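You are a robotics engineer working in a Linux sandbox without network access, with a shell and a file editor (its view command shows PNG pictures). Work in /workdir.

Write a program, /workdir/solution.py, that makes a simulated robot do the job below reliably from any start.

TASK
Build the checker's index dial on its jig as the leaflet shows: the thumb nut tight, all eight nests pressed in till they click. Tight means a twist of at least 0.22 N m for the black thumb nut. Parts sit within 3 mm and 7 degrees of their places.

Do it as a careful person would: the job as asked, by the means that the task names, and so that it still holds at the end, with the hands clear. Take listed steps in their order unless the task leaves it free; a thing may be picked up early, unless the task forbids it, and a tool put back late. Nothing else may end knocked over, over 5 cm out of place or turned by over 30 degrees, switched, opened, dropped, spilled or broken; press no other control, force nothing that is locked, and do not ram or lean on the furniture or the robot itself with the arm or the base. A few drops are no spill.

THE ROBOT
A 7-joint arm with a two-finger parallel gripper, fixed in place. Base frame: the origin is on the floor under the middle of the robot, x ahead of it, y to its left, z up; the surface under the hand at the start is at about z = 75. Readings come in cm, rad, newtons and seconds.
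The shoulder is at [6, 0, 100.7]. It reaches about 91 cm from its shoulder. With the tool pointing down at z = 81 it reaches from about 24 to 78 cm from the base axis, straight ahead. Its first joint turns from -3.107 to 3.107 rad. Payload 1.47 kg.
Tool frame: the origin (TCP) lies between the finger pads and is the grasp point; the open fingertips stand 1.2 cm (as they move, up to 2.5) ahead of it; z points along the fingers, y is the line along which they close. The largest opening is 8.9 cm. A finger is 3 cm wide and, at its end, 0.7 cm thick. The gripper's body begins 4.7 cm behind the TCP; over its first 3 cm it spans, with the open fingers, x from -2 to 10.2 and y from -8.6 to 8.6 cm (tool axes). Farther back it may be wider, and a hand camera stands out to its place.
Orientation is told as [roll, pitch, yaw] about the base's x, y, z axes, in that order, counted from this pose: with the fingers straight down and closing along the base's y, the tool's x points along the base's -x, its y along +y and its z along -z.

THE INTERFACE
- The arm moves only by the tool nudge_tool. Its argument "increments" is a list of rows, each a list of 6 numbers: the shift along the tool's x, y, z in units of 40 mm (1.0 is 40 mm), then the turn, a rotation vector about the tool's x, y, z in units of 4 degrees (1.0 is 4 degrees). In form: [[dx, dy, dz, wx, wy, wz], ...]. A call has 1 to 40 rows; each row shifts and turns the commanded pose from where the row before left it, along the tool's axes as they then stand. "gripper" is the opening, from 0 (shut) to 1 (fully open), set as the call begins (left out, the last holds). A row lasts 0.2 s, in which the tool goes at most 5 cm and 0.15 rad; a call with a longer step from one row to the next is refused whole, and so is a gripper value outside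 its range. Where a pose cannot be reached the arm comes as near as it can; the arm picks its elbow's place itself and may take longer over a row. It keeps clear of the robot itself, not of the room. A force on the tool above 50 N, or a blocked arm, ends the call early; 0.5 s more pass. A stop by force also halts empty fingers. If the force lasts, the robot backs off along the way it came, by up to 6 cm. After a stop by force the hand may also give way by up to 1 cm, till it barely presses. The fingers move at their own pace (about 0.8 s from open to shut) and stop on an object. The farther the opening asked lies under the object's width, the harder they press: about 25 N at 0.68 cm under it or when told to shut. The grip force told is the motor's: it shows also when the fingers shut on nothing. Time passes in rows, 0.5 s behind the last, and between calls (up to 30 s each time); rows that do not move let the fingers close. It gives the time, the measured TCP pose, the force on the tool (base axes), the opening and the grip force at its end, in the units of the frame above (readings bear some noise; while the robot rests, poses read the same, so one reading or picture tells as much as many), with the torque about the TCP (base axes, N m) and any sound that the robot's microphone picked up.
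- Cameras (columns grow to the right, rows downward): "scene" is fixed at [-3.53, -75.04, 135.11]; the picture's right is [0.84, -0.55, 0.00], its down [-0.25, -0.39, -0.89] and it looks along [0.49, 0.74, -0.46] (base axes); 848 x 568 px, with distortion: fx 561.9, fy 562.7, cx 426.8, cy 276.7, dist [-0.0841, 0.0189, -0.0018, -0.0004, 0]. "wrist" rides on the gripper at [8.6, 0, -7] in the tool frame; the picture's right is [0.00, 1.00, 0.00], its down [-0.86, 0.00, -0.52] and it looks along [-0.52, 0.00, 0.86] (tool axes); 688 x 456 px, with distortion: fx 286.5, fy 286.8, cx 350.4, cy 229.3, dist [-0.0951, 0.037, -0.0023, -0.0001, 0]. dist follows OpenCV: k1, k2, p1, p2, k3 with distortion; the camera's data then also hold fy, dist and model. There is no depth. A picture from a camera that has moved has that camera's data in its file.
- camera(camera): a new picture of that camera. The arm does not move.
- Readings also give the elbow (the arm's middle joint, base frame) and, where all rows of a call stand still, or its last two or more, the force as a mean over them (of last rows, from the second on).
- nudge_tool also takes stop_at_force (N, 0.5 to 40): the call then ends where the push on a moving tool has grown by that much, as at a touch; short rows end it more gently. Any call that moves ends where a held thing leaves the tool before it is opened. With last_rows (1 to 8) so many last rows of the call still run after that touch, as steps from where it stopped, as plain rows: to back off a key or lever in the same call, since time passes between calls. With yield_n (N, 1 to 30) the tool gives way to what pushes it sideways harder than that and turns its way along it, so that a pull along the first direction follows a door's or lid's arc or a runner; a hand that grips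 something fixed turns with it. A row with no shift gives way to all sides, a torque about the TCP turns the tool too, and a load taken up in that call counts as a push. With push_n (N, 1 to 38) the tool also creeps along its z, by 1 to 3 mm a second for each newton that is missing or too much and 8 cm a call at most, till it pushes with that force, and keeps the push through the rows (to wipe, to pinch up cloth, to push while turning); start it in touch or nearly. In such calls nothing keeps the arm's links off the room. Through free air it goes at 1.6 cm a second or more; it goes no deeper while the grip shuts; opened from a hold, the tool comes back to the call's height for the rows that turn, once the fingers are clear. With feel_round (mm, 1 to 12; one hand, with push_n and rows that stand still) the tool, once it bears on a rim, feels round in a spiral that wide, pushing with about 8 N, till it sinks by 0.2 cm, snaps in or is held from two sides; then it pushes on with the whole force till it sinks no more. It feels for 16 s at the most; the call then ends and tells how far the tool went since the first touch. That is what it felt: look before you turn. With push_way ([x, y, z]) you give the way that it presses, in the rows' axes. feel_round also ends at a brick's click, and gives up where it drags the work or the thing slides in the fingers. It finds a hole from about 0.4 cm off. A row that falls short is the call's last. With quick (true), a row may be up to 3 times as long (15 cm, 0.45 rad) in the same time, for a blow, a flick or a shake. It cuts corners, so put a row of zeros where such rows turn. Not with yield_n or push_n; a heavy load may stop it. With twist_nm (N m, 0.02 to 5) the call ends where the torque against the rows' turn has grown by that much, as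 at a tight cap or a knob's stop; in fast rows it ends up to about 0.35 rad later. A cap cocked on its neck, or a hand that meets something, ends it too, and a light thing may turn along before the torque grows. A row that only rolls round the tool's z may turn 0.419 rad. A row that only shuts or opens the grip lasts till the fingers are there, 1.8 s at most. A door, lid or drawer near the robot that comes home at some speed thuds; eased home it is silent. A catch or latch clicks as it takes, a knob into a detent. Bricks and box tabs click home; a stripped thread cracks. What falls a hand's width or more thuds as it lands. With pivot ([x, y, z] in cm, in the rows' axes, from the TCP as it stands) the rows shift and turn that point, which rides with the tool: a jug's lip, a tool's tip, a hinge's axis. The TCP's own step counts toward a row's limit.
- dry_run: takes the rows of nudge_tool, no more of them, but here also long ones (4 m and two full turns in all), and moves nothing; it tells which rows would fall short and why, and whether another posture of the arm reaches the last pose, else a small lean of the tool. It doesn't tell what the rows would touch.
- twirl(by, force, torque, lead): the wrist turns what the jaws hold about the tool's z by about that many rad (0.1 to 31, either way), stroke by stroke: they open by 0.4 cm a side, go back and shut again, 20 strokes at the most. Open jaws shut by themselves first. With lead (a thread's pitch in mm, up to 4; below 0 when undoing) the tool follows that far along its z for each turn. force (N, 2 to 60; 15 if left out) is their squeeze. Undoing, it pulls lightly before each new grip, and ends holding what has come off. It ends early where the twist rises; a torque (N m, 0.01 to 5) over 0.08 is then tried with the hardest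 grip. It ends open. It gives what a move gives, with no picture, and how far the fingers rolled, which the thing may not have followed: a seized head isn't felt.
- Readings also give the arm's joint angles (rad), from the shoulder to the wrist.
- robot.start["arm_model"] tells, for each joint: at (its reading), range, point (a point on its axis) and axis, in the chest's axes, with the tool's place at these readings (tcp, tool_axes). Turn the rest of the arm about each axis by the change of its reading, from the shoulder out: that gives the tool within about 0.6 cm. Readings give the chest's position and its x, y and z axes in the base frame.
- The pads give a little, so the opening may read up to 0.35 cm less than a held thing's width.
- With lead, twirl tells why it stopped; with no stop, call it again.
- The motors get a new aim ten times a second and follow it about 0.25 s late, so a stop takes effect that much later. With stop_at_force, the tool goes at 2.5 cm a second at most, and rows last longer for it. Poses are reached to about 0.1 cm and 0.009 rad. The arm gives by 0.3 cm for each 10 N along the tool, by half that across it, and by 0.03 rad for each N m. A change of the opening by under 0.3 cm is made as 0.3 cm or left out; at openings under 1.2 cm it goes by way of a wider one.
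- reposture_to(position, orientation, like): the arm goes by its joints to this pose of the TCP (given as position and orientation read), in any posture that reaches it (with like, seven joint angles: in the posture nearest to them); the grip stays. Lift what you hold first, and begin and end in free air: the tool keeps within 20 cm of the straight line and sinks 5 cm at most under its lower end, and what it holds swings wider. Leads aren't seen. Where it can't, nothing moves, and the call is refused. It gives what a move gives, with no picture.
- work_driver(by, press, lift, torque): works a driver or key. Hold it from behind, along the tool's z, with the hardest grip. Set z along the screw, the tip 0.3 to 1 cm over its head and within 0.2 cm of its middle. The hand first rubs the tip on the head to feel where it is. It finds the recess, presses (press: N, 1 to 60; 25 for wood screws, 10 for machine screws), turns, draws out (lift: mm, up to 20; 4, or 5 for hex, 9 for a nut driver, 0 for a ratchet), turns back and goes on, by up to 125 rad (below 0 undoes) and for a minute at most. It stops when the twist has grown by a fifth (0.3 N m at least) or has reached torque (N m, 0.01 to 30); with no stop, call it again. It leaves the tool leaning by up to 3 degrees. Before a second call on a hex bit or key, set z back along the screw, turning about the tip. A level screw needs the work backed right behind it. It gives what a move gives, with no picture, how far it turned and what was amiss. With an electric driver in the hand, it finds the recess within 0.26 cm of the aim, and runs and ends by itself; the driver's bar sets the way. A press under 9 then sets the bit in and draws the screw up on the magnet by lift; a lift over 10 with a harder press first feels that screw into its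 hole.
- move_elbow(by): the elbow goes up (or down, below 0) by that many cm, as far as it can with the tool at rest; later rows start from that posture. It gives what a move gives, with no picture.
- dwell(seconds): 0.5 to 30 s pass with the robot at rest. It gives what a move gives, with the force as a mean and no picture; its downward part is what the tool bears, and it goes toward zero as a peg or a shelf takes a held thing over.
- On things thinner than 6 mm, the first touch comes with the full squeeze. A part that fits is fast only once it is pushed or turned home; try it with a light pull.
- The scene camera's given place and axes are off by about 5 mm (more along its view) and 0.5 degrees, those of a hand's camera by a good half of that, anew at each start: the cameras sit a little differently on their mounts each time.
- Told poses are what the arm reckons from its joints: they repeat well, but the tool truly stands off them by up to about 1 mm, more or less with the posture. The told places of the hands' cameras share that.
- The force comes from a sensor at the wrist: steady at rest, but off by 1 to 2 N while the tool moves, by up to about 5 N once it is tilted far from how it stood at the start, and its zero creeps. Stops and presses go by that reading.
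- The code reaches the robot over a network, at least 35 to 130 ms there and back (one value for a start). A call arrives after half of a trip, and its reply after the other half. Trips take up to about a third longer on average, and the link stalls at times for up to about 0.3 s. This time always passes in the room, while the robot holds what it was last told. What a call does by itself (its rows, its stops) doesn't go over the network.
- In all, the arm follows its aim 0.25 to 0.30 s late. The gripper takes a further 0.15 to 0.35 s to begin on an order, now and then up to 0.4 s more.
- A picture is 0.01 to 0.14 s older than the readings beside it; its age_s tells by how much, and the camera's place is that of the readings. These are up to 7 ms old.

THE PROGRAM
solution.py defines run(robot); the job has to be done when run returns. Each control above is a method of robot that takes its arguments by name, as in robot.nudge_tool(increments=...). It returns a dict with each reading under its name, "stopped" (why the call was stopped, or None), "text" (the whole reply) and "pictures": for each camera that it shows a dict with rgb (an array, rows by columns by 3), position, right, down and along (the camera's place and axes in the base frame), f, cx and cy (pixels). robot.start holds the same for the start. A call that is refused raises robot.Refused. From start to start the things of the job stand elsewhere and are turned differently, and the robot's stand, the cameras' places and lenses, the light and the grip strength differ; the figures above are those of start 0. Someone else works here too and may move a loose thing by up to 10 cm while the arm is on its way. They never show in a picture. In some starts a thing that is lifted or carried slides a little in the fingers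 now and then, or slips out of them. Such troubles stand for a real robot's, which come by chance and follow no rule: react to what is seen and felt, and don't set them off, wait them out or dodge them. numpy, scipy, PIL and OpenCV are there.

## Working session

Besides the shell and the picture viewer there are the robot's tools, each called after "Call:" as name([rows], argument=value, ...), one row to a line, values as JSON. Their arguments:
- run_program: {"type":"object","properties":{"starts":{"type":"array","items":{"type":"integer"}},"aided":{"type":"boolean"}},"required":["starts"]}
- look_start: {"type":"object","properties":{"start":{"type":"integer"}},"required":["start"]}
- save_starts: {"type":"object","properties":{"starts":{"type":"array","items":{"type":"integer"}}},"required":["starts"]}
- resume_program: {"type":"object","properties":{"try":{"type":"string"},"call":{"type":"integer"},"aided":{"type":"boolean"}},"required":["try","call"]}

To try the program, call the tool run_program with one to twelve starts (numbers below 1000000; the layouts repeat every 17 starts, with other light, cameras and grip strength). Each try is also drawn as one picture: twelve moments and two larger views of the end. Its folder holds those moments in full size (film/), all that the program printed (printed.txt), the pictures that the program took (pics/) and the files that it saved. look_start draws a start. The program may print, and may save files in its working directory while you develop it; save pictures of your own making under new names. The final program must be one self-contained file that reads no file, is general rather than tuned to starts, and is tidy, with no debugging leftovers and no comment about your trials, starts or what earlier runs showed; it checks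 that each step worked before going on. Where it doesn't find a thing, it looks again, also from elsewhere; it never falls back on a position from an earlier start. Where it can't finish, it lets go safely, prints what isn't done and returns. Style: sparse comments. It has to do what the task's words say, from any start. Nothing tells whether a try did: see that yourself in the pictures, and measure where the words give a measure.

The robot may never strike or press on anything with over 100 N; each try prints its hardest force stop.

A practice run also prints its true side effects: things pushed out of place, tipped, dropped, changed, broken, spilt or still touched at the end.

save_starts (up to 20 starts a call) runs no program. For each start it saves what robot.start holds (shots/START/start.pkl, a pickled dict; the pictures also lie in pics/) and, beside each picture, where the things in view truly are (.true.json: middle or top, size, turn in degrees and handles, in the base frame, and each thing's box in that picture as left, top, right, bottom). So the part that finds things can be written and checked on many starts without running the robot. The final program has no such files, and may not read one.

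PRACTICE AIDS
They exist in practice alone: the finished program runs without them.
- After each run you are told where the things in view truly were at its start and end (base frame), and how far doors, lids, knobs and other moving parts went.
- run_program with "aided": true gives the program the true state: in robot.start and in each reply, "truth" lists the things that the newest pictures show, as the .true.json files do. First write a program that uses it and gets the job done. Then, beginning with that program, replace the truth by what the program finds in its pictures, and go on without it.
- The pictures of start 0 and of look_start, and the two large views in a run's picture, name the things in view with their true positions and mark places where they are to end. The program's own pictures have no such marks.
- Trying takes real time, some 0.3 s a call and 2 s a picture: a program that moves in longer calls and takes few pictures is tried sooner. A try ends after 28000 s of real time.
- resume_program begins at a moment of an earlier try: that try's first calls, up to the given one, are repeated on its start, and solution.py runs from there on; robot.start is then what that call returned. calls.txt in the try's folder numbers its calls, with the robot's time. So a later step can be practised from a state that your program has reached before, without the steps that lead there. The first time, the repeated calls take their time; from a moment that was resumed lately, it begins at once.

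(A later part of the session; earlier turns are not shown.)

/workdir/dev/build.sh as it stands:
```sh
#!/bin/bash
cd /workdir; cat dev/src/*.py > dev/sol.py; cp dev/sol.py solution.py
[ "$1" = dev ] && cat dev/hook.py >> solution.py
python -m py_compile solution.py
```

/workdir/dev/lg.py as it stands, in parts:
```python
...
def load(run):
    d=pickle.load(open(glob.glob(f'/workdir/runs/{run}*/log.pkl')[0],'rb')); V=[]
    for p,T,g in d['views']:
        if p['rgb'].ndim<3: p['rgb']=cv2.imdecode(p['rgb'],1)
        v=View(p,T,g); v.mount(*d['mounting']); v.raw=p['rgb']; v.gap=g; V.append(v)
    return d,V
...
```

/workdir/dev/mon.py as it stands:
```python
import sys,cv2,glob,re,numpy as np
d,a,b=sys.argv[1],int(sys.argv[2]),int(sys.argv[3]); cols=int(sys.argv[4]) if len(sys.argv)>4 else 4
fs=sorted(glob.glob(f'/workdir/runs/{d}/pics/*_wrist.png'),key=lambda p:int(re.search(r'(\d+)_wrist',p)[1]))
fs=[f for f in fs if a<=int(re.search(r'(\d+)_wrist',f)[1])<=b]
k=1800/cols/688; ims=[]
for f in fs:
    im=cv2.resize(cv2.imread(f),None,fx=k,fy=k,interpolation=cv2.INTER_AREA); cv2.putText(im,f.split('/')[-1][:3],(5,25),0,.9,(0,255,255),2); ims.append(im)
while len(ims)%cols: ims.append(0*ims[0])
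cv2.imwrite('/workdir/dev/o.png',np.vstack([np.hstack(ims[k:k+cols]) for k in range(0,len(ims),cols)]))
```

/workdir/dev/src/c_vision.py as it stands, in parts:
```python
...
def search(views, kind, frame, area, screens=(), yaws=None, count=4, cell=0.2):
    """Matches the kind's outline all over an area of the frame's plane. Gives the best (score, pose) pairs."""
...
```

```bash
cd /workdir; sed -n 1,75p runs/043_start11120/trace.txt | cut -c1-210; echo; grep -n -A40 "== thumb nut" runs/043_start6065/trace.txt | cut -c1-200 | head -70
```

```text
jig [39.81 -5.99] -90.0 [ 0.15 -0.36 -0.1  -0.1  -0.06  0.03] [array([-15. ,  13.4]), array([28.2, 13.4])]
survey 14 [('nest ', 30.4, -33.8), ('dial', 31.8, 14.7), ('hub', 29.2, -0.0), ('thrus', 46.4, 5.8), ('gate', 43.3, -43.4), ('dowel', 48.7, -32.1), ('dowel', 48.7, -29.9), ('dowel', 48.7, -34.3), ('nest', 33.2, 
== thrust ring on the spindle t=69.5
  pick [-11.74   6.54   0.  ] turn [262.  -0.]
   fit sight #14 thrust ring 0.80 [-0.02  0.04  0.  ] [0. 0. 0.]
   fit sight #14 thrust ring 0.82 [-0.03  0.05  0.  ] [0. 0. 0.]
   fit pick #15 thrust ring 0.83 [-0.02 -0.05  0.  ] [0. 0. 0.]
   ! 118.6 None stopped in row 3: the held thing left the tool; the commande   gap 4.55
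PRINT thrust ring on the spindle: the part could not be lifted
  PUT BACK 118.6 [-11.73   6.56   6.99] 4.55
   fit seen_at #17 thrust ring 0.59 [-0.19 -0.03 -0.78] [0. 0. 0.]
   fit seen_at #18 thrust ring 0.37 [ 0.07  0.   -0.62] [0. 0. 0.]
   fit seen_at #19 thrust ring 0.56 [-0.04 -0.02 -0.4 ] [0. 0. 0.]
survey 25 [('nest ', 30.5, -33.7), ('dial', 31.8, 14.7), ('hub', 29.2, -0.0), ('thrus', 46.4, 5.8), ('gate', 43.3, -43.4), ('dowel', 48.7, -32.1), ('dowel', 48.7, -29.9), ('dowel', 48.7, -34.3), ('nest', 33.1, 
  INSPECT #25 thrust ring 0.75 (array([-11.81,   6.49,   0.5 ]), 0, False) ('bronze thrust ring', array([-0.  , -0.02,  0.  ]), 0)
== thrust ring on the spindle t=215.4
  pick [-11.81   6.49   0.  ] turn [263.  -0.]
   fit sight #28 thrust ring 0.82 [-0.01 -0.04  0.  ] [0. 0. 0.]
   fit sight #28 thrust ring 0.82 [-0.   -0.05  0.  ] [0. 0. 0.]
   fit pick #29 thrust ring 0.81 [0.02 0.03 0.  ] [0. 0. 0.]
   ! 232.1 None stopped in row 3: the held thing left the tool; the commande   gap 4.52
PRINT thrust ring on the spindle: the part could not be lifted
  PUT BACK 232.1 [-11.79   6.44   7.03] 4.52
   fit seen_at #31 thrust ring 0.54 [-0.27 -0.02 -0.97] [0. 0. 0.]
   fit seen_at #32 thrust ring 0.00 [ 0.61  0.   -0.  ] [0. 0. 0.]
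   fit seen_at #33 thrust ring 0.53 [-0.09  0.01 -0.56] [0. 0. 0.]
survey 39 [('nest ', 30.4, -33.6), ('dial', 31.7, 14.8), ('hub', 29.2, -0.0), ('thrus', 46.2, 5.8), ('gate', 43.3, -43.4), ('dowel', 48.7, -32.1), ('dowel', 48.7, -29.9), ('dowel', 48.7, -34.3), ('nest', 33.2, 
  INSPECT #39 thrust ring 0.75 (array([-11.76,   6.39,   0.5 ]), 0, False) ('bronze thrust ring', array([-0.  ,  0.03,  0.  ]), 0)
== thrust ring on the spindle t=321.5
  pick [-11.76   6.39   0.  ] turn [259.  -0.]
   fit sight #42 thrust ring 0.78 [ 0.03 -0.02  0.  ] [0. 0. 0.]
   fit sight #42 thrust ring 0.77 [ 0.03 -0.03  0.  ] [0. 0. 0.]
   fit pick #43 thrust ring 0.84 [0.01 0.04 0.  ] [0. 0. 0.]
   ! 336.5 None stopped in row 1: the held thing left the tool; the commande   gap 4.55
PRINT thrust ring on the spindle: the part could not be lifted
  PUT BACK 336.5 [-11.7    6.41   2.79] 4.55
   fit seen_at #45 thrust ring 0.59 [-0.03 -0.01 -0.37] [0. 0. 0.]
   fit seen_at #46 thrust ring 0.37 [ 0.02  0.01 -0.45] [0. 0. 0.]
   fit seen_at #47 thrust ring 0.69 [-0.15 -0.02 -0.7 ] [0. 0. 0.]
survey 54 [('nest ', 30.5, -33.7), ('dial', 31.7, 14.8), ('hub', 29.2, -0.0), ('thrus', 46.5, 5.6), ('gate', 43.3, -43.4), ('dowel', 48.7, -32.1), ('dowel', 48.7, -29.9), ('dowel', 48.7, -34.3), ('nest', 27.7, 
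  INSPECT #54 thrust ring 0.77 (array([-11.61,   6.79,   0.5 ]), 0, False) ('bronze thrust ring', array([-0.  , -0.02,  0.  ]), 0)
== thrust ring on the spindle t=457.8
  pick [-11.61   6.79   0.  ] turn [261.  -0.]
   fit sight #57 thrust ring 0.74 [ 0.02 -0.02  0.  ] [0. 0. 0.]
   fit sight #57 thrust ring 0.77 [ 0.03 -0.01  0.  ] [0. 0. 0.]
   fit pick #58 thrust ring 0.88 [-0.02  0.02  0.  ] [0. 0. 0.]
  held [0.   0.   2.49] 5.24
PRINT thrust ring on the spindle: forced slip
  PUT BACK 476.0 [-11.53   6.76   0.29] 7.0
   hand #59 0.15 SLID [-0.04 -0.08 -0.25] [-0.  -4.3  0. ] err [-0.14  0.09  7.22] tilt 0
  release [-11.55   6.76  -0.53] [0.1, -0.1, 0.1]
survey 65 [('nest ', 30.5, -33.7), ('dial', 31.7, 14.7), ('hub', 29.2, -0.0), ('thrus', 46.6, 5.5), ('gate', 43.3, -43.4), ('dowel', 48.7, -32.1), ('dowel', 48.7, -29.9), ('dowel', 48.7, -34.3), ('nest', 33.2, 
== thrust ring on the spindle t=531.9
  pick [-11.52   6.76   0.  ] turn [262.  -0.]
   fit sight #65 thrust ring 0.76 [0.02 0.02 0.  ] [0. 0. 0.]
   fit sight #65 thrust ring 0.76 [0.01 0.03 0.  ] [0. 0. 0.]
   fit pick #66 thrust ring 0.82 [-0.02  0.02  0.  ] [0. 0. 0.]
  held [0.05 0.   2.53] 5.24
   hand #67 0.91 kept [-0.03  0.01  0.  ] [ 0. -0.  0.] err [-0.06 -0.01 -0.04] tilt 0
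  release [-0.   -0.01  2.55] [0.4, -0.2, -1.4]
   fit seen_at #68 thrust ring 0.79 [-0.01 -0.16 -0.27] [0. 0. 0.]
== hub on the key t=601.9
  pick [ -5.96 -10.66   0.  ] turn [209.  -0.]
   fit sight #69 hub 0.72 [ 0.02 -0.    0.  ] [0.  0.  0.3]
   fit sight #69 hub 0.73 [-0.07 -0.05  0.  ] [0. 0. 0.]
   fit pick #70 hub 0.76 [-0.01 -0.03  0.  ] [0.  0.  1.7]
  held [-0.1 -0.   2.5] 5.6
   hand #71 0.84 kept [0.01 0.04 0.  ] [-0.  -0.3  1.6] err [-0.02 -0.05 -0.  ] tilt 0
  release [0.01 0.02 3.01] [0.0, 0.1, 0.3]
   fit seen_at #72 hub 0.98 [ 0.03 -0.11 -0.18] [ 0.   0.  -0.5]
== dowel 1 in the hub t=641.9
  pick [23.88  8.9   0.5 ] turn [36. -8.]
   fit sight #73 dowel block 0.93 [ 0.   -0.07  0.  ] [ 0.   0.  -0.1]
   fit sight #73 dowel block 0.93 [0.   0.03 0.  ] [ 0.   0.  -0.1]
  held [-0.43 -0.    4.45] 0.79

66:== thumb nut tight t=456.6
67-  pick [-38.57  -5.32   0.  ] turn [224.  -0.]
68-   fit sight #43 thumb nut 0.99 [0.07 0.05 0.  ] [0. 0. 0.]
69-   fit sight #43 thumb nut 0.97 [ 0.11 -0.03  0.  ] [0. 0. 0.]
70-   fit pick #44 thumb nut 0.93 [-0.05 -0.07  0.  ] [0. 0. 0.]
71-  held [-0.01  0.    2.85] 4.15
72-   hand #45 0.94 kept [-0.02 -0.02 -0.  ] [ 0.  -0.1 -0. ] err [0.02 0.04 0.01] tilt 0
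73-  screw [0.01 0.03 9.35]
74-  screwed [-0.03  0.01  9.26] [-1.7, -2.0, 3.7]
75-   ! 681.4 None the twist at the wrist rose to the torque asked for  11.153 gap 6.17
76-   ! 695.9 None the twist at the wrist rose to the torque asked for  0.0 gap 6.08
77-TIGHT [35.98 41.51 86.79  2.65 -0.   -0.  ]
78-PRINT thumb nut tight: forced redo
79-  PUT BACK 695.9 None 6.08
80-survey 51 [('nest ', 51.1, 10.1), ('gate', 72.8, 16.5), ('dowel', 53.1, 29.9), ('nest', 54.8, 10.3), ('nest', 51.1, 6.3), ('nest', 54.9, 2.8), ('nest', 47.2, 17.3), ('nest', 43.5, 13.4), ('nest', 5
81-  INSPECT #60 thumb nut 0.62 (array([0.03, 0.  , 9.67]), 2, True) ('black thumb nut', array([-0.05,  0.14,  0.03]), 0)
82:== thumb nut tight t=875.2
83-  pick [ 0.05 -0.03  8.57] turn [203.  -2.]
84-   ! 1071.0 None it has come off its thread and is still held  -10.297 gap 4.09
85-  held [-0.   -0.    2.92] 4.09
86-   hand #63 0.87 kept [-0.08 -0.02 -0.  ] [-0.  0. -0.] err [ 0.11  0.12 -0.1 ] tilt 1
87-  screw [0.04 0.1  9.28]
88-  screwed [-0.11  0.    9.2 ] [1.0, -0.5, 6.1]
89-   ! 1236.5 None the twist at the wrist rose to the torque asked for  4.695 gap 6.08
90-   ! 1250.1 None the twist at the wrist rose to the torque asked for  0.0 gap 6.08
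91-TIGHT [36.01 41.47 86.75  2.85 -0.01 -0.01]
92-  release None [0.1, 0.6, 0.5]
93-   fit seen_at #64 thumb nut 0.87 [ 0.02 -0.01  0.01] [0. 0. 0.]
94-   fit follow_dial #64 dial 0.95 [-0.02 -0.01  0.  ] [0.  0.  0.2]
95-seen True
96-PRINT Stopping: test over
97-  PUT BACK 1252.7 None 6.08
98-PRINT Not done: thumb nut tight; nest 1 clicked in; nest 2 clicked in; nest 3 clicked in; nest 4 clicked in; nest 5 clicked in; nest 6 clicked in; nest 7 clicked in; nest 8 clicked in; gate on the 
```

```bash
cd /workdir && dev/build.sh && cp solution.py dev/final_v2.py && diff dev/final_v1.py solution.py
```

```text
17a18
> WRIST_LIMIT = 3.05
540c541
<             'pale': grey & (green > 70), 'dark': grey & (green < 125)}[colour]
---
>             'pale': grey & (green > 70), 'dark': grey & (green < 165)}[colour]
757a759,760
>             if abs(like[6]) > WRIST_LIMIT:
>                 return
840c843,844
<         return reachable(states[1:-1]).all() and room(states[::4]).min() > margin and room(states).min() > margin
---
>         leaves_reach = (np.diff(reachable(states[:-1]).astype(int)) < 0).any()
>         return not leaves_reach and room(states[::4]).min() > margin and room(states).min() > margin
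1579a1584
>         """Turns the nut down its thread till it has twice withstood the torque."""
1583c1588,1589
<         start, tight = arm.state[2], 0
---
>         arm.grip(NUT.width + PLAY)
>         turned = tight = 0
1584a1591
>             self.lower(place[2, 3] + NUT.band[0] + fingertip(NUT.width) + 0.3)
1585a1593
>             turned += arm.reply['fingers rolled']
1589c1597
<         if tight < 2 or arm.state[2] > start - 0.4:
---
>         if tight < 2:
1590a1599,1600
>         if turned < 15:
>             raise Trouble('the nut has jammed on the thread')
1651c1661,1663
<             if share > 0.6 and norm((T - place)[:2, 3]) < 0.5 and -0.65 < (T - place)[2, 3] < 0.4:
---
>             # Only its colour tells the thrust ring from the bare flange under it.
>             coloured_right = kind is not THRUST_RING or has_colour(face_colour([view], kind, T, screens), kind.colour)
>             if share > 0.55 and coloured_right and norm((T - place)[:2, 3]) < 0.5 and -0.65 < (T - place)[2, 3] < 0.4:
```

Call:
run_program(starts=[200,201,202,203,204,205,206,207,208,209,215,216])

```text
start 200: the program ran to its end; ended at 1197 s after 642 calls; force stops 0; side effects: none; picture: runs/044_start200/film.png
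truly, at the start (base frame, cm): bronze thrust ring middle [28.7, 58.7, 75.5], turned 146.0 degrees; dial hub middle [19.2, 67.4, 76.2], turned -39.0 degrees; index dial middle [14.6, 50.9, 76.1], turned -32.0 degrees; steel clamp ring middle [13.1, 71.6, 75.5], turned -38.0 degrees; steel dowel middle [52.6, 32.1, 77.4], turned -75.0 degrees; steel dowel middle [53.8, 27.9, 77.4], turned -75.0 degrees; yellow reject gate middle [73.6, 19.5, 76.0], turned -124.0 degrees; red nest middle [43.6, 13.5, 76.3], turned -43.0 degrees; red nest middle [47.4, 10.0, 76.3], turned -43.0 degrees; red nest middle [51.2, 6.4, 76.3], turned -43.0 degrees; red nest middle [55.0, 2.9, 76.3], turned -43.0 degrees; red nest middle [47.3, 17.5, 76.3], turned -43.0 degrees; red nest middle [51.1, 13.9, 76.3], turned -43.0 degrees; red nest middle [54.9, 10.4, 76.3], turned -43.0 degrees; red nest middle [58.7, 6.8, 76.3], turned -43.0 degrees; black thumb nut middle [4.9, 65.1, 76.1], turned 20.0 degrees
truly, at the end (base frame, cm): index dial middle [36.0, 41.6, 81.5], turned -47.0 degrees; steel clamp ring middle [35.9, 41.6, 83.1], turned -93.0 degrees; yellow reject gate middle [41.0, 35.0, 83.7], turned -45.0 degrees; red nest middle [42.0, 43.8, 81.4], turned 5.0 degrees; red nest middle [33.8, 47.6, 81.4], turned 1.0 degrees; red nest middle [30.0, 39.3, 81.4], turned -29.0 degrees; red nest middle [38.2, 35.6, 81.4], turned -43.0 degrees; red nest middle [41.8, 38.9, 81.4], turned -29.0 degrees; red nest middle [38.6, 47.4, 81.4], turned -45.0 degrees; red nest middle [30.2, 44.2, 81.4], turned -86.0 degrees; red nest middle [33.3, 35.8, 81.4], turned 46.0 degrees; black thumb nut middle [35.9, 41.6, 84.7], turned -11.0 degrees; nest tray middle [51.2, 10.2, 75.7], turned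 -43.0 degrees; dowel holder middle [53.2, 30.0, 75.9], turned -75.0 degrees
clamp ring on the dial: the fingers did not close on the part
The index dial is built.

start 201: the program ran to its end; ended at 1197 s after 658 calls; force stops 0; side effects: none; picture: runs/044_start201/film.png
truly, at the start (base frame, cm): bronze thrust ring middle [50.8, 34.2, 75.5], turned 17.0 degrees; dial hub middle [32.5, 9.5, 76.2], turned 10.0 degrees; index dial middle [34.0, 31.7, 76.1], turned -89.0 degrees; steel clamp ring middle [48.1, 43.5, 75.5], turned 20.0 degrees; steel dowel middle [52.2, -20.9, 77.4], turned -74.0 degrees; steel dowel middle [53.4, -25.1, 77.4], turned -74.0 degrees; yellow reject gate middle [51.3, -36.2, 76.0], turned 13.0 degrees; red nest middle [31.8, -19.2, 76.3], turned -86.0 degrees; red nest middle [32.2, -24.4, 76.3], turned -86.0 degrees; red nest middle [32.6, -29.5, 76.3], turned -86.0 degrees; red nest middle [33.0, -34.7, 76.3], turned -86.0 degrees; red nest middle [37.1, -18.8, 76.3], turned -86.0 degrees; red nest middle [37.5, -24.0, 76.3], turned -86.0 degrees; red nest middle [37.9, -29.1, 76.3], turned -86.0 degrees; red nest middle [38.3, -34.3, 76.3], turned -86.0 degrees; black thumb nut middle [31.0, 45.2, 76.1], turned -49.0 degrees
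truly, at the end (base frame, cm): bronze thrust ring middle [44.9, 4.0, 77.5], turned 14.0 degrees; dial hub middle [44.8, 4.0, 79.2], turned 90.0 degrees; index dial middle [44.8, 4.0, 81.5], turned -90.0 degrees; steel clamp ring middle [44.8, 4.1, 83.1], turned 15.0 degrees; yellow reject gate middle [43.7, -4.2, 83.7], turned -90.0 degrees; red nest middle [50.7, 1.6, 81.4], turned -40.0 degrees; red nest middle [47.3, 10.0, 81.4], turned -41.0 degrees; red nest middle [38.9, 6.5, 81.4], turned -130.0 degrees; red nest middle [42.4, -1.9, 81.4], turned -85.0 degrees; red nest middle [47.3, -1.9, 81.4], turned -70.0 degrees; red nest middle [50.7, 6.5, 81.4], turned -84.0 degrees; red nest middle [42.4, 10.0, 81.4], turned -91.0 degrees; red nest middle [38.9, 1.6, 81.4], turned 8.0 degrees; black thumb nut middle [44.8, 4.0, 84.7], turned -85.0 degrees; nest tray middle [35.0, -26.7, 75.7], turned -86.0 degrees; dowel holder middle [52.7, -22.9, 75.9], turned -74.0 degrees
nest 5 clicked in: the fingers did not close on the part
The index dial is built.

start 202: the program ran to its end; ended at 1176 s after 611 calls; force stops 0; side effects: none; picture: runs/044_start202/film.png
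truly, at the start (base frame, cm): bronze thrust ring middle [33.9, 52.7, 75.5], turned -25.0 degrees; dial hub middle [32.3, 63.8, 76.2], turned -133.0 degrees; index dial middle [17.4, 56.8, 76.1], turned -49.0 degrees; steel clamp ring middle [19.4, 81.2, 75.5], turned 84.0 degrees; steel dowel middle [59.9, 29.8, 77.4], turned -45.0 degrees; steel dowel middle [63.0, 26.7, 77.4], turned -45.0 degrees; yellow reject gate middle [76.9, 25.2, 76.0], turned -157.0 degrees; red nest middle [49.5, 19.7, 76.3], turned -50.0 degrees; red nest middle [52.9, 15.7, 76.3], turned -50.0 degrees; red nest middle [56.2, 11.7, 76.3], turned -50.0 degrees; red nest middle [59.5, 7.7, 76.3], turned -50.0 degrees; red nest middle [53.7, 23.2, 76.3], turned -50.0 degrees; red nest middle [57.0, 19.2, 76.3], turned -50.0 degrees; red nest middle [60.3, 15.2, 76.3], turned -50.0 degrees; red nest middle [63.7, 11.2, 76.3], turned -50.0 degrees; black thumb nut middle [10.2, 71.8, 76.1], turned -111.0 degrees
truly, at the end (base frame, cm): index dial middle [39.4, 45.2, 81.5], turned -43.0 degrees; steel clamp ring middle [39.4, 45.2, 83.1], turned 55.0 degrees; yellow reject gate middle [44.5, 38.5, 83.7], turned -45.0 degrees; red nest middle [45.3, 47.8, 81.4], turned -4.0 degrees; red nest middle [36.8, 51.0, 81.4], turned -4.0 degrees; red nest middle [33.6, 42.5, 81.4], turned -94.0 degrees; red nest middle [42.0, 39.3, 81.4], turned -49.0 degrees; red nest middle [45.4, 42.9, 81.4], turned -35.0 degrees; red nest middle [41.7, 51.1, 81.4], turned -49.0 degrees; red nest middle [33.4, 47.4, 81.4], turned -80.0 degrees; red nest middle [37.1, 39.2, 81.4], turned -79.0 degrees; black thumb nut middle [39.5, 45.1, 84.7], turned -149.0 degrees; nest tray middle [56.6, 15.5, 75.7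], turned -50.0 degrees
thrust ring on the spindle: the fingers did not close on the part
The index dial is built.

start 203: the program ran to its end; ended at 973 s after 511 calls; force stops 0; side effects: none; picture: runs/044_start203/film.png
truly, at the start (base frame, cm): bronze thrust ring middle [32.7, -6.9, 75.5], turned -47.0 degrees; dial hub middle [43.4, -1.6, 76.2], turned -156.0 degrees; index dial middle [37.3, 12.0, 76.1], turned -90.0 degrees; steel clamp ring middle [50.7, 8.7, 75.5], turned -26.0 degrees; steel dowel middle [59.6, -22.7, 77.4], turned -88.0 degrees; steel dowel middle [59.7, -27.1, 77.4], turned -88.0 degrees; yellow reject gate middle [52.7, -51.5, 76.0], turned -12.0 degrees; red nest middle [35.7, -31.4, 76.3], turned -99.0 degrees; red nest middle [34.9, -36.6, 76.3], turned -99.0 degrees; red nest middle [34.1, -41.7, 76.3], turned -99.0 degrees; red nest middle [33.3, -46.8, 76.3], turned -99.0 degrees; red nest middle [41.1, -32.3, 76.3], turned -99.0 degrees; red nest middle [40.3, -37.4, 76.3], turned -99.0 degrees; red nest middle [39.4, -42.5, 76.3], turned -99.0 degrees; red nest middle [38.6, -47.7, 76.3], turned -99.0 degrees; black thumb nut middle [31.9, 29.1, 76.1], turned -84.0 degrees
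truly, at the end (base frame, cm): index dial middle [44.8, -11.0, 81.5], turned -90.0 degrees; steel clamp ring middle [44.8, -11.0, 83.1], turned -26.0 degrees; yellow reject gate middle [43.8, -19.2, 83.7], turned -90.0 degrees; red nest middle [50.8, -13.4, 81.4], turned -39.0 degrees; red nest middle [47.3, -5.0, 81.4], turned -38.0 degrees; red nest middle [38.9, -8.5, 81.4], turned -128.0 degrees; red nest middle [42.4, -16.9, 81.4], turned -83.0 degrees; red nest middle [47.3, -16.9, 81.4], turned -69.0 degrees; red nest middle [50.7, -8.5, 81.4], turned -83.0 degrees; red nest middle [42.4, -5.1, 81.4], turned -113.0 degrees; red nest middle [38.9, -13.4, 81.4], turned -114.0 degrees; black thumb nut middle [44.8, -11.0, 84.7], turned -129.0 degrees; nest tray middle [37.2, -39.6, 75.7], turned -99.0 degrees; dowel holder middle [59.7, -24.9, 75.9], turned -88.0 degrees
The index dial is built.

start 204: the program ran to its end; ended at 1103 s after 584 calls; force stops 0; side effects: none; picture: runs/044_start204/film.png
truly, at the start (base frame, cm): bronze thrust ring middle [27.2, -2.9, 75.5], turned -61.0 degrees; dial hub middle [27.3, 12.1, 76.2], turned 32.0 degrees; index dial middle [31.8, 33.0, 76.1], turned -91.0 degrees; steel clamp ring middle [44.5, 21.8, 75.5], turned 93.0 degrees; steel dowel middle [44.5, -17.0, 77.4], turned -58.0 degrees; steel dowel middle [46.8, -20.7, 77.4], turned -58.0 degrees; yellow reject gate middle [58.6, -33.9, 76.0], turned 24.0 degrees; red nest middle [26.9, -15.9, 76.3], turned -91.0 degrees; red nest middle [26.8, -21.1, 76.3], turned -91.0 degrees; red nest middle [26.7, -26.3, 76.3], turned -91.0 degrees; red nest middle [26.6, -31.5, 76.3], turned -91.0 degrees; red nest middle [32.3,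 -16.0, 76.3], turned -91.0 degrees; red nest middle [32.2, -21.2, 76.3], turned -91.0 degrees; red nest middle [32.1, -26.4, 76.3], turned -91.0 degrees; red nest middle [32.0, -31.6, 76.3], turned -91.0 degrees; black thumb nut middle [50.4, 48.5, 76.1], turned 122.0 degrees
truly, at the end (base frame, cm): bronze thrust ring middle [39.8, 9.0, 77.5], turned -60.0 degrees; index dial middle [39.8, 9.0, 81.5], turned -92.0 degrees; steel clamp ring middle [39.8, 9.0, 83.1], turned 91.0 degrees; yellow reject gate middle [38.7, 0.8, 83.7], turned -90.0 degrees; red nest middle [45.7, 6.3, 81.4], turned -49.0 degrees; red nest middle [42.5, 14.8, 81.4], turned -48.0 degrees; red nest middle [34.0, 11.6, 81.4], turned -78.0 degrees; red nest middle [37.2, 3.2, 81.4], turned -78.0 degrees; red nest middle [42.1, 3.0, 81.4], turned -76.0 degrees; red nest middle [45.8, 11.2, 81.4], turned -126.0 degrees; red nest middle [37.6, 15.0, 81.4], turned -2.0 degrees; red nest middle [33.8, 6.7, 81.4], turned 2.0 degrees; black thumb nut middle [39.8, 9.0, 84.7], turned 100.0 degrees; dowel holder middle [45.6, -18.9, 75.9], turned -58.0 degrees; leaflet middle [60.1, 21.4, 88.3], turned -91.0 degrees; nest tray middle [29.5, -23.8, 75.7], turned -91.0 degrees
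nest 3 clicked in: the fingers did not close on the part
The index dial is built.

start 205: the program ran to its end; ended at 1106 s after 602 calls; force stops 0; side effects: none; picture: runs/044_start205/film.png
truly, at the start (base frame, cm): bronze thrust ring middle [22.1, 32.5, 75.5], turned 95.0 degrees; dial hub middle [24.0, 53.8, 76.2], turned -48.0 degrees; index dial middle [13.9, 44.8, 76.1], turned -43.0 degrees; steel clamp ring middle [8.7, 63.0, 75.5], turned -149.0 degrees; steel dowel middle [53.2, 28.5, 77.4], turned -44.0 degrees; steel dowel middle [56.3, 25.4, 77.4], turned -44.0 degrees; yellow reject gate middle [49.2, 36.7, 76.0], turned 7.0 degrees; red nest middle [44.7, 11.8, 76.3], turned -42.0 degrees; red nest middle [48.6, 8.3, 76.3], turned -42.0 degrees; red nest middle [52.5, 4.9, 76.3], turned -42.0 degrees; red nest middle [56.4, 1.4, 76.3], turned -42.0 degrees; red nest middle [48.3, 15.8, 76.3], turned -42.0 degrees; red nest middle [52.2, 12.4, 76.3], turned -42.0 degrees; red nest middle [56.1, 8.9, 76.3], turned -42.0 degrees; red nest middle [60.0, 5.4, 76.3], turned -42.0 degrees; black thumb nut middle [1.6, 52.6, 76.1], turned -157.0 degrees
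truly, at the end (base frame, cm): index dial middle [32.4, 38.1, 81.5], turned -47.0 degrees; steel clamp ring middle [32.4, 38.1, 83.1], turned -151.0 degrees; yellow reject gate middle [37.5, 31.5, 83.7], turned -45.0 degrees; red nest middle [38.4, 40.3, 81.4], turned 3.0 degrees; red nest middle [30.2, 44.1, 81.4], turned -92.0 degrees; red nest middle [26.4, 35.8, 81.4], turned -28.0 degrees; red nest middle [34.7, 32.1, 81.4], turned -43.0 degrees; red nest middle [38.3, 35.4, 81.4], turned -28.0 degrees; red nest middle [35.1, 43.9, 81.4], turned -43.0 degrees; red nest middle [26.6, 40.7, 81.4], turned -69.0 degrees; red nest middle [29.8, 32.2, 81.4], turned 48.0 degrees; black thumb nut middle [32.4, 38.0, 84.7], turned 156.0 degrees; dowel holder middle [54.8, 26.9, 75.9], turned -44.0 degrees; nest tray middle [52.4, 8.6, 75.7], turned -42.0 degrees
nest 4 clicked in: the fingers did not close on the part
The index dial is built.

start 206: the program ran to its end; ended at 1053 s after 556 calls; force stops 0; side effects: none; picture: runs/044_start206/film.png
truly, at the start (base frame, cm): bronze thrust ring middle [46.3, 5.8, 75.5], turned -21.0 degrees; dial hub middle [29.2, -0.1, 76.2], turned 29.0 degrees; index dial middle [31.7, 14.7, 76.1], turned -96.0 degrees; steel clamp ring middle [39.8, 31.2, 75.5], turned -161.0 degrees; steel dowel middle [48.7, -29.9, 77.4], turned -90.0 degrees; steel dowel middle [48.7, -34.3, 77.4], turned -90.0 degrees; yellow reject gate middle [45.9, -42.1, 76.0], turned -173.0 degrees; red nest middle [27.8, -25.9, 76.3], turned -91.0 degrees; red nest middle [27.7, -31.1, 76.3], turned -91.0 degrees; red nest middle [27.7, -36.3, 76.3], turned -91.0 degrees; red nest middle [27.6, -41.5, 76.3], turned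 -91.0 degrees; red nest middle [33.2, -25.9, 76.3], turned -91.0 degrees; red nest middle [33.1, -31.1, 76.3], turned -91.0 degrees; red nest middle [33.1, -36.3, 76.3], turned -91.0 degrees; red nest middle [33.0, -41.5, 76.3], turned -91.0 degrees; black thumb nut middle [46.0, 20.0, 76.1], turned -143.0 degrees
truly, at the end (base frame, cm): bronze thrust ring middle [39.8, -6.0, 77.5], turned -20.0 degrees; index dial middle [39.8, -5.9, 81.5], turned -91.0 degrees; steel clamp ring middle [39.9, -6.0, 83.1], turned -162.0 degrees; yellow reject gate middle [38.7, -14.2, 83.7], turned -90.0 degrees; red nest middle [45.7, -8.4, 81.4], turned -47.0 degrees; red nest middle [42.3, 0.0, 81.4], turned -46.0 degrees; red nest middle [33.9, -3.4, 81.4], turned -136.0 degrees; red nest middle [37.3, -11.8, 81.4], turned -91.0 degrees; red nest middle [42.2, -11.9, 81.4], turned -76.0 degrees; red nest middle [45.8, -3.5, 81.4], turned -91.0 degrees; red nest middle [37.4, 0.0, 81.4], turned -121.0 degrees; red nest middle [33.9, -8.3, 81.4], turned -92.0 degrees; black thumb nut middle [39.8, -6.0, 84.7], turned 172.0 degrees; nest tray middle [30.4, -33.7, 75.7], turned -91.0 degrees; dowel holder middle [48.7, -32.1, 75.9], turned -90.0 degrees; leaflet middle [62.7, 9.0, 88.3], turned -90.0 degrees
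The index dial is built.

start 207: the program ran to its end; ended at 1148 s after 595 calls; force stops 0; side effects: none; picture: runs/044_start207/film.png
truly, at the start (base frame, cm): bronze thrust ring middle [31.9, 17.1, 75.5], turned -40.0 degrees; dial hub middle [49.8, 25.1, 76.2], turned 153.0 degrees; index dial middle [34.7, 35.5, 76.1], turned -7.0 degrees; steel clamp ring middle [50.6, 50.4, 75.5], turned -71.0 degrees; steel dowel middle [54.6, -1.9, 77.4], turned -118.0 degrees; steel dowel middle [52.5, -5.8, 77.4], turned -118.0 degrees; yellow reject gate middle [67.8, -26.3, 76.0], turned 144.0 degrees; red nest middle [32.0, -11.4, 76.3], turned -90.0 degrees; red nest middle [32.1, -16.6, 76.3], turned -90.0 degrees; red nest middle [32.1, -21.8, 76.3], turned -90.0 degrees; red nest middle [32.1, -27.0, 76.3], turned -90.0 degrees; red nest middle [37.4, -11.4, 76.3], turned -90.0 degrees; red nest middle [37.5, -16.6, 76.3], turned -90.0 degrees; red nest middle [37.5, -21.8, 76.3], turned -90.0 degrees; red nest middle [37.5, -27.0, 76.3], turned -90.0 degrees; black thumb nut middle [32.4, 51.8, 76.1], turned 151.0 degrees
truly, at the end (base frame, cm): index dial middle [44.8, 14.0, 81.5], turned -92.0 degrees; steel clamp ring middle [44.8, 14.0, 83.1], turned -92.0 degrees; yellow reject gate middle [43.8, 5.8, 83.7], turned -90.0 degrees; red nest middle [50.6, 11.3, 81.4], turned -45.0 degrees; red nest middle [47.5, 19.8, 81.4], turned -46.0 degrees; red nest middle [39.0, 16.6, 81.4], turned -136.0 degrees; red nest middle [42.2, 8.2, 81.4], turned -74.0 degrees; red nest middle [47.1, 8.0, 81.4], turned -79.0 degrees; red nest middle [50.8, 16.2, 81.4], turned -91.0 degrees; red nest middle [42.6, 20.0, 81.4], turned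 -123.0 degrees; red nest middle [38.8, 11.7, 81.4], turned -87.0 degrees; black thumb nut middle [44.8, 14.0, 84.7], turned 129.0 degrees; dowel holder middle [53.5, -3.9, 75.9], turned -118.0 degrees; nest tray middle [34.8, -19.2, 75.7], turned -90.0 degrees; leaflet middle [66.1, 27.2, 88.3], turned -89.0 degrees
nest 7 clicked in: the fingers did not close on the part
The index dial is built.

start 208: the program ran to its end; ended at 1016 s after 519 calls; force stops 0; side effects: none; picture: runs/044_start208/film.png
truly, at the start (base frame, cm): bronze thrust ring middle [52.7, 39.0, 75.5], turned 31.0 degrees; dial hub middle [27.2, 56.4, 76.2], turned -108.0 degrees; index dial middle [12.4, 51.6, 76.1], turned -45.0 degrees; steel clamp ring middle [22.3, 39.7, 75.5], turned -158.0 degrees; steel dowel middle [54.2, 30.3, 77.4], turned -38.0 degrees; steel dowel middle [57.6, 27.6, 77.4], turned -38.0 degrees; yellow reject gate middle [72.2, 16.4, 76.0], turned -172.0 degrees; red nest middle [46.4, 14.9, 76.3], turned -37.0 degrees; red nest middle [50.5, 11.7, 76.3], turned -37.0 degrees; red nest middle [54.7, 8.6, 76.3], turned -37.0 degrees; red nest middle [58.8, 5.4, 76.3], turned -37.0 degrees; red nest middle [49.7, 19.2, 76.3], turned -37.0 degrees; red nest middle [53.8, 16.0, 76.3], turned -37.0 degrees; red nest middle [57.9, 12.8, 76.3], turned -37.0 degrees; red nest middle [62.1, 9.7, 76.3], turned -37.0 degrees; black thumb nut middle [20.2, 66.6, 76.1], turned -169.0 degrees
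truly, at the end (base frame, cm): index dial middle [35.9, 41.6, 81.5], turned -45.0 degrees; steel clamp ring middle [35.9, 41.6, 83.1], turned 172.0 degrees; yellow reject gate middle [41.0, 35.0, 83.7], turned -45.0 degrees; red nest middle [41.8, 44.1, 81.4], turned -7.0 degrees; red nest middle [33.5, 47.5, 81.4], turned -9.0 degrees; red nest middle [30.0, 39.2, 81.4], turned -32.0 degrees; red nest middle [38.4, 35.7, 81.4], turned -54.0 degrees; red nest middle [41.8, 39.2, 81.4], turned -37.0 degrees; red nest middle [38.4, 47.6, 81.4], turned -37.0 degrees; red nest middle [30.0, 44.1, 81.4], turned -65.0 degrees; red nest middle [33.5, 35.7, 81.4], turned -82.0 degrees; black thumb nut middle [35.9, 41.6, 84.7], turned 150.0 degrees; nest tray middle [54.2, 12.3, 75.7], turned -37.0 degrees; dowel holder middle [55.9, 28.9, 75.9], turned -38.0 degrees
The index dial is built.

start 209: the program ran to its end; ended at 1101 s after 608 calls; force stops 0; side effects: none; picture: runs/044_start209/film.png
truly, at the start (base frame, cm): bronze thrust ring middle [53.2, 2.9, 75.5], turned -17.0 degrees; dial hub middle [51.8, 30.5, 76.2], turned 172.0 degrees; index dial middle [36.1, 20.9, 76.1], turned -169.0 degrees; steel clamp ring middle [48.0, 39.0, 75.5], turned -19.0 degrees; steel dowel middle [55.6, -15.8, 77.4], turned -100.0 degrees; steel dowel middle [54.8, -20.1, 77.4], turned -100.0 degrees; yellow reject gate middle [53.3, -34.3, 76.0], turned -94.0 degrees; red nest middle [35.3, -21.6, 76.3], turned -91.0 degrees; red nest middle [35.2, -26.8, 76.3], turned -91.0 degrees; red nest middle [35.1, -32.0, 76.3], turned -91.0 degrees; red nest middle [35.0, -37.2, 76.3], turned -91.0 degrees; red nest middle [40.7, -21.7, 76.3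], turned -91.0 degrees; red nest middle [40.6, -26.9, 76.3], turned -91.0 degrees; red nest middle [40.5, -32.1, 76.3], turned -91.0 degrees; red nest middle [40.4, -37.3, 76.3], turned -91.0 degrees; black thumb nut middle [39.6, 40.2, 76.1], turned 43.0 degrees
truly, at the end (base frame, cm): bronze thrust ring middle [44.8, -0.9, 77.5], turned -92.0 degrees; index dial middle [44.8, -1.0, 81.5], turned -89.0 degrees; steel clamp ring middle [44.8, -0.9, 83.1], turned -17.0 degrees; yellow reject gate middle [43.7, -9.2, 83.7], turned -90.0 degrees; red nest middle [50.8, -3.3, 81.4], turned -32.0 degrees; red nest middle [47.2, 5.0, 81.4], turned -45.0 degrees; red nest middle [38.9, 1.4, 81.4], turned -75.0 degrees; red nest middle [42.5, -6.9, 81.4], turned -93.0 degrees; red nest middle [47.4, -6.8, 81.4], turned -78.0 degrees; red nest middle [50.7, 1.6, 81.4], turned -91.0 degrees; red nest middle [42.3, 4.9, 81.4], turned -121.0 degrees; red nest middle [39.0, -3.5, 81.4], turned -119.0 degrees; black thumb nut middle [44.8, -1.0, 84.7], turned 4.0 degrees; nest tray middle [37.9, -29.4, 75.7], turned -91.0 degrees; dowel holder middle [55.2, -18.0, 75.9], turned -100.0 degrees
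nest 2 clicked in: the fingers did not close on the part
The index dial is built.

start 215: the program ran to its end; ended at 1132 s after 579 calls; force stops 0; side effects: none; picture: runs/044_start215/film.png
truly, at the start (base frame, cm): bronze thrust ring middle [43.2, 47.6, 75.5], turned -147.0 degrees; dial hub middle [38.2, 56.1, 76.2], turned 145.0 degrees; index dial middle [23.3, 48.3, 76.1], turned 55.0 degrees; steel clamp ring middle [23.2, 69.4, 75.5], turned -62.0 degrees; steel dowel middle [68.6, 26.0, 77.4], turned -34.0 degrees; steel dowel middle [72.3, 23.6, 77.4], turned -34.0 degrees; yellow reject gate middle [70.1, 41.0, 76.0], turned -172.0 degrees; red nest middle [54.8, 18.0, 76.3], turned -61.0 degrees; red nest middle [57.3, 13.5, 76.3], turned -61.0 degrees; red nest middle [59.9, 9.0, 76.3], turned -61.0 degrees; red nest middle [62.5, 4.4, 76.3], turned -61.0 degrees; red nest middle [59.5, 20.7, 76.3], turned -61.0 degrees; red nest middle [62.0, 16.1, 76.3], turned -61.0 degrees; red nest middle [64.6, 11.6, 76.3], turned -61.0 degrees; red nest middle [67.2, 7.1, 76.3], turned -61.0 degrees; black thumb nut middle [8.8, 57.7, 76.1], turned -82.0 degrees
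truly, at the end (base frame, cm): bronze thrust ring middle [46.5, 38.0, 77.5], turned -147.0 degrees; index dial middle [46.6, 38.0, 81.5], turned 134.0 degrees; steel clamp ring middle [46.5, 38.1, 83.1], turned -62.0 degrees; yellow reject gate middle [51.6, 31.5, 83.7], turned -45.0 degrees; red nest middle [52.4, 35.5, 81.4], turned -32.0 degrees; red nest middle [49.1, 43.9, 81.4], turned -47.0 degrees; red nest middle [40.7, 40.6, 81.4], turned -77.0 degrees; red nest middle [48.9, 32.1, 81.4], turned -43.0 degrees; red nest middle [52.5, 40.4, 81.4], turned -1.0 degrees; red nest middle [44.2, 44.0, 81.4], turned 0.0 degrees; red nest middle [40.6, 35.7, 81.4], turned -92.0 degrees; red nest middle [44.0, 32.2, 81.4], turned -133.0 degrees; black thumb nut middle [46.5, 38.0, 84.7], turned -117.0 degrees; nest tray middle [61.0, 12.6, 75.7], turned -61.0 degrees
gate on the post: the fingers did not close on the part
The index dial is built.

start 216: the program ran to its end; ended at 1114 s after 596 calls; force stops 0; side effects: none; picture: runs/044_start216/film.png
truly, at the start (base frame, cm): bronze thrust ring middle [20.9, 37.0, 75.5], turned -31.0 degrees; dial hub middle [27.3, 57.3, 76.2], turned -75.0 degrees; index dial middle [11.7, 51.9, 76.1], turned -41.0 degrees; steel clamp ring middle [-1.2, 60.3, 75.5], turned 100.0 degrees; steel dowel middle [55.3, 33.3, 77.4], turned -43.0 degrees; steel dowel middle [58.5, 30.3, 77.4], turned -43.0 degrees; yellow reject gate middle [75.7, 23.0, 76.0], turned -63.0 degrees; red nest middle [45.9, 20.4, 76.3], turned -44.0 degrees; red nest middle [49.6, 16.7, 76.3], turned -44.0 degrees; red nest middle [53.3, 13.1, 76.3], turned -44.0 degrees; red nest middle [57.0, 9.5, 76.3], turned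 -44.0 degrees; red nest middle [49.6, 24.2, 76.3], turned -44.0 degrees; red nest middle [53.3, 20.6, 76.3], turned -44.0 degrees; red nest middle [57.1, 17.0, 76.3], turned -44.0 degrees; red nest middle [60.8, 13.3, 76.3], turned -44.0 degrees; black thumb nut middle [8.8, 67.4, 76.1], turned 45.0 degrees
truly, at the end (base frame, cm): bronze thrust ring middle [35.9, 41.6, 77.5], turned -26.0 degrees; index dial middle [35.9, 41.6, 81.5], turned -46.0 degrees; steel clamp ring middle [35.9, 41.6, 83.1], turned 98.0 degrees; yellow reject gate middle [41.0, 35.0, 83.7], turned -46.0 degrees; red nest middle [41.9, 43.9, 81.4], turned -1.0 degrees; red nest middle [33.6, 47.6, 81.4], turned 0.0 degrees; red nest middle [30.0, 39.3, 81.4], turned -31.0 degrees; red nest middle [38.2, 35.6, 81.4], turned -46.0 degrees; red nest middle [38.5, 47.4, 81.4], turned -40.0 degrees; red nest middle [30.1, 44.2, 81.4], turned -76.0 degrees; red nest middle [33.3, 35.7, 81.4], turned 44.0 degrees; black thumb nut middle [35.9, 41.6, 84.7], turned 17.0 degrees; nest tray middle [53.3, 16.9, 75.7], turned -44.0 degrees; dowel holder middle [56.9, 31.8, 75.9], turned -43.0 degrees
thrust ring on the spindle: the fingers did not close on the part
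The index dial is built.
```

```bash
cd /workdir; cat > dev/miss.py <<'E'
import sys,glob,json,cv2,numpy as np,re
ims=[]
for d in sorted(glob.glob(f'/workdir/runs/{sys.argv[1]}_*')):
    txt=open(d+'/printed.txt').read()
    if 'did not close' not in txt and 'met something' not in txt: continue
    fs=sorted(glob.glob(d+'/pics/*_wrist.png'),key=lambda p:int(re.search(r'(\d+)_wrist',p)[1]))
    P=np.array([json.load(open(f[:-3]+'json'))['position'] for f in fs])
    for i in range(14,len(fs)-3):
        if P[i,2]<92.5 and (P[i+1:i+4,2]>99).all() and P[i+1:i+4,2].max()>103:
            for j in ((i-1,i) if P[i,2]<88.5 else (i,i+1)):
                im=cv2.resize(cv2.imread(fs[j]),None,fx=.43,fy=.43,interpolation=cv2.INTER_AREA); cv2.putText(im,d.split('start')[-1]+':'+fs[j].split('/')[-1][:3],(5,20),0,.7,(0,255,255),2); ims.append(im)
while len(ims)%6: ims.append(0*ims[0])
cv2.imwrite('/workdir/dev/o.png',np.vstack([np.hstack(ims[k:k+6]) for k in range(0,len(ims),6)]))
E
python dev/miss.py 044
```

```text
(no output)
```

View /workdir/dev/o.png

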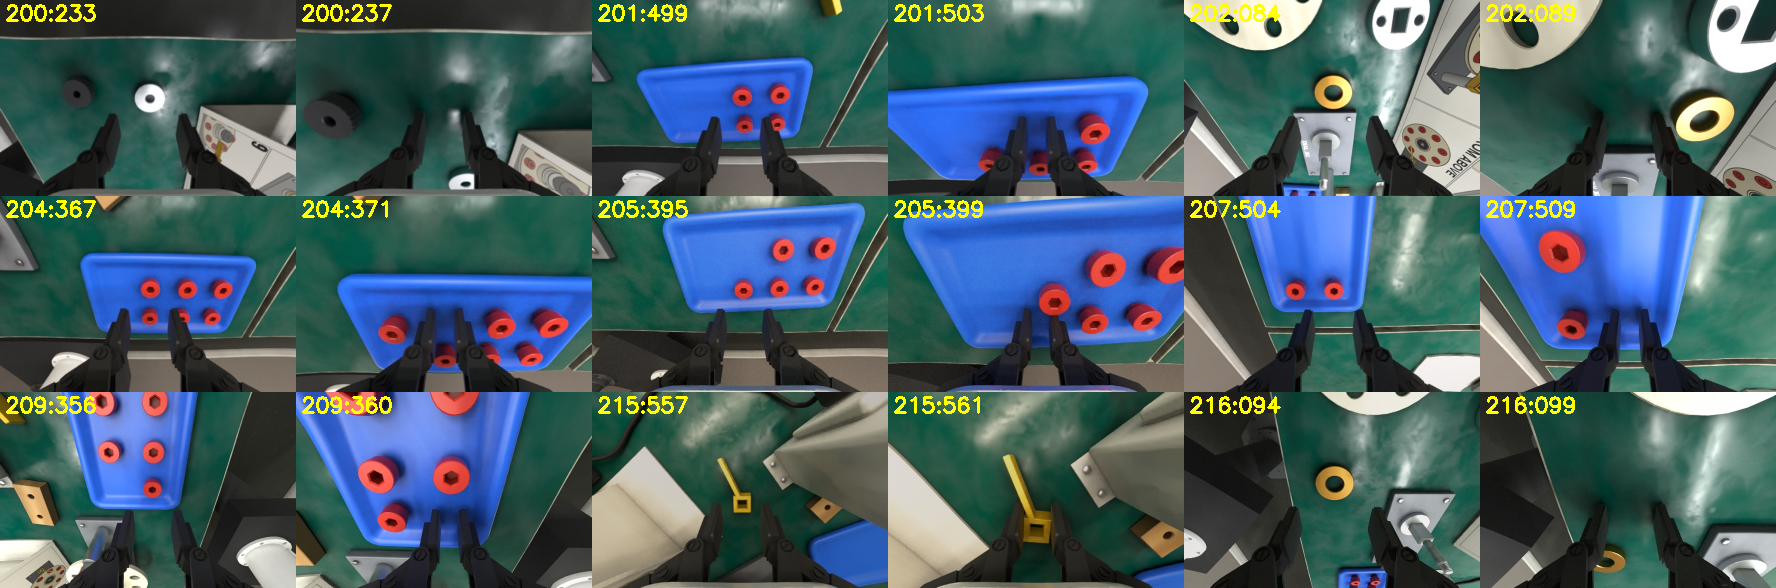

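```bash
cd /workdir && ls runs/044_start215/pics | grep wrist.png | cut -c1-3 | tail -16 | tr '\n' ' '; python dev/mon.py 044_start215 555 630 4
```

```text
518 526 530 535 551 557 561 573 582 588 595 602 610 614 623 630 
```

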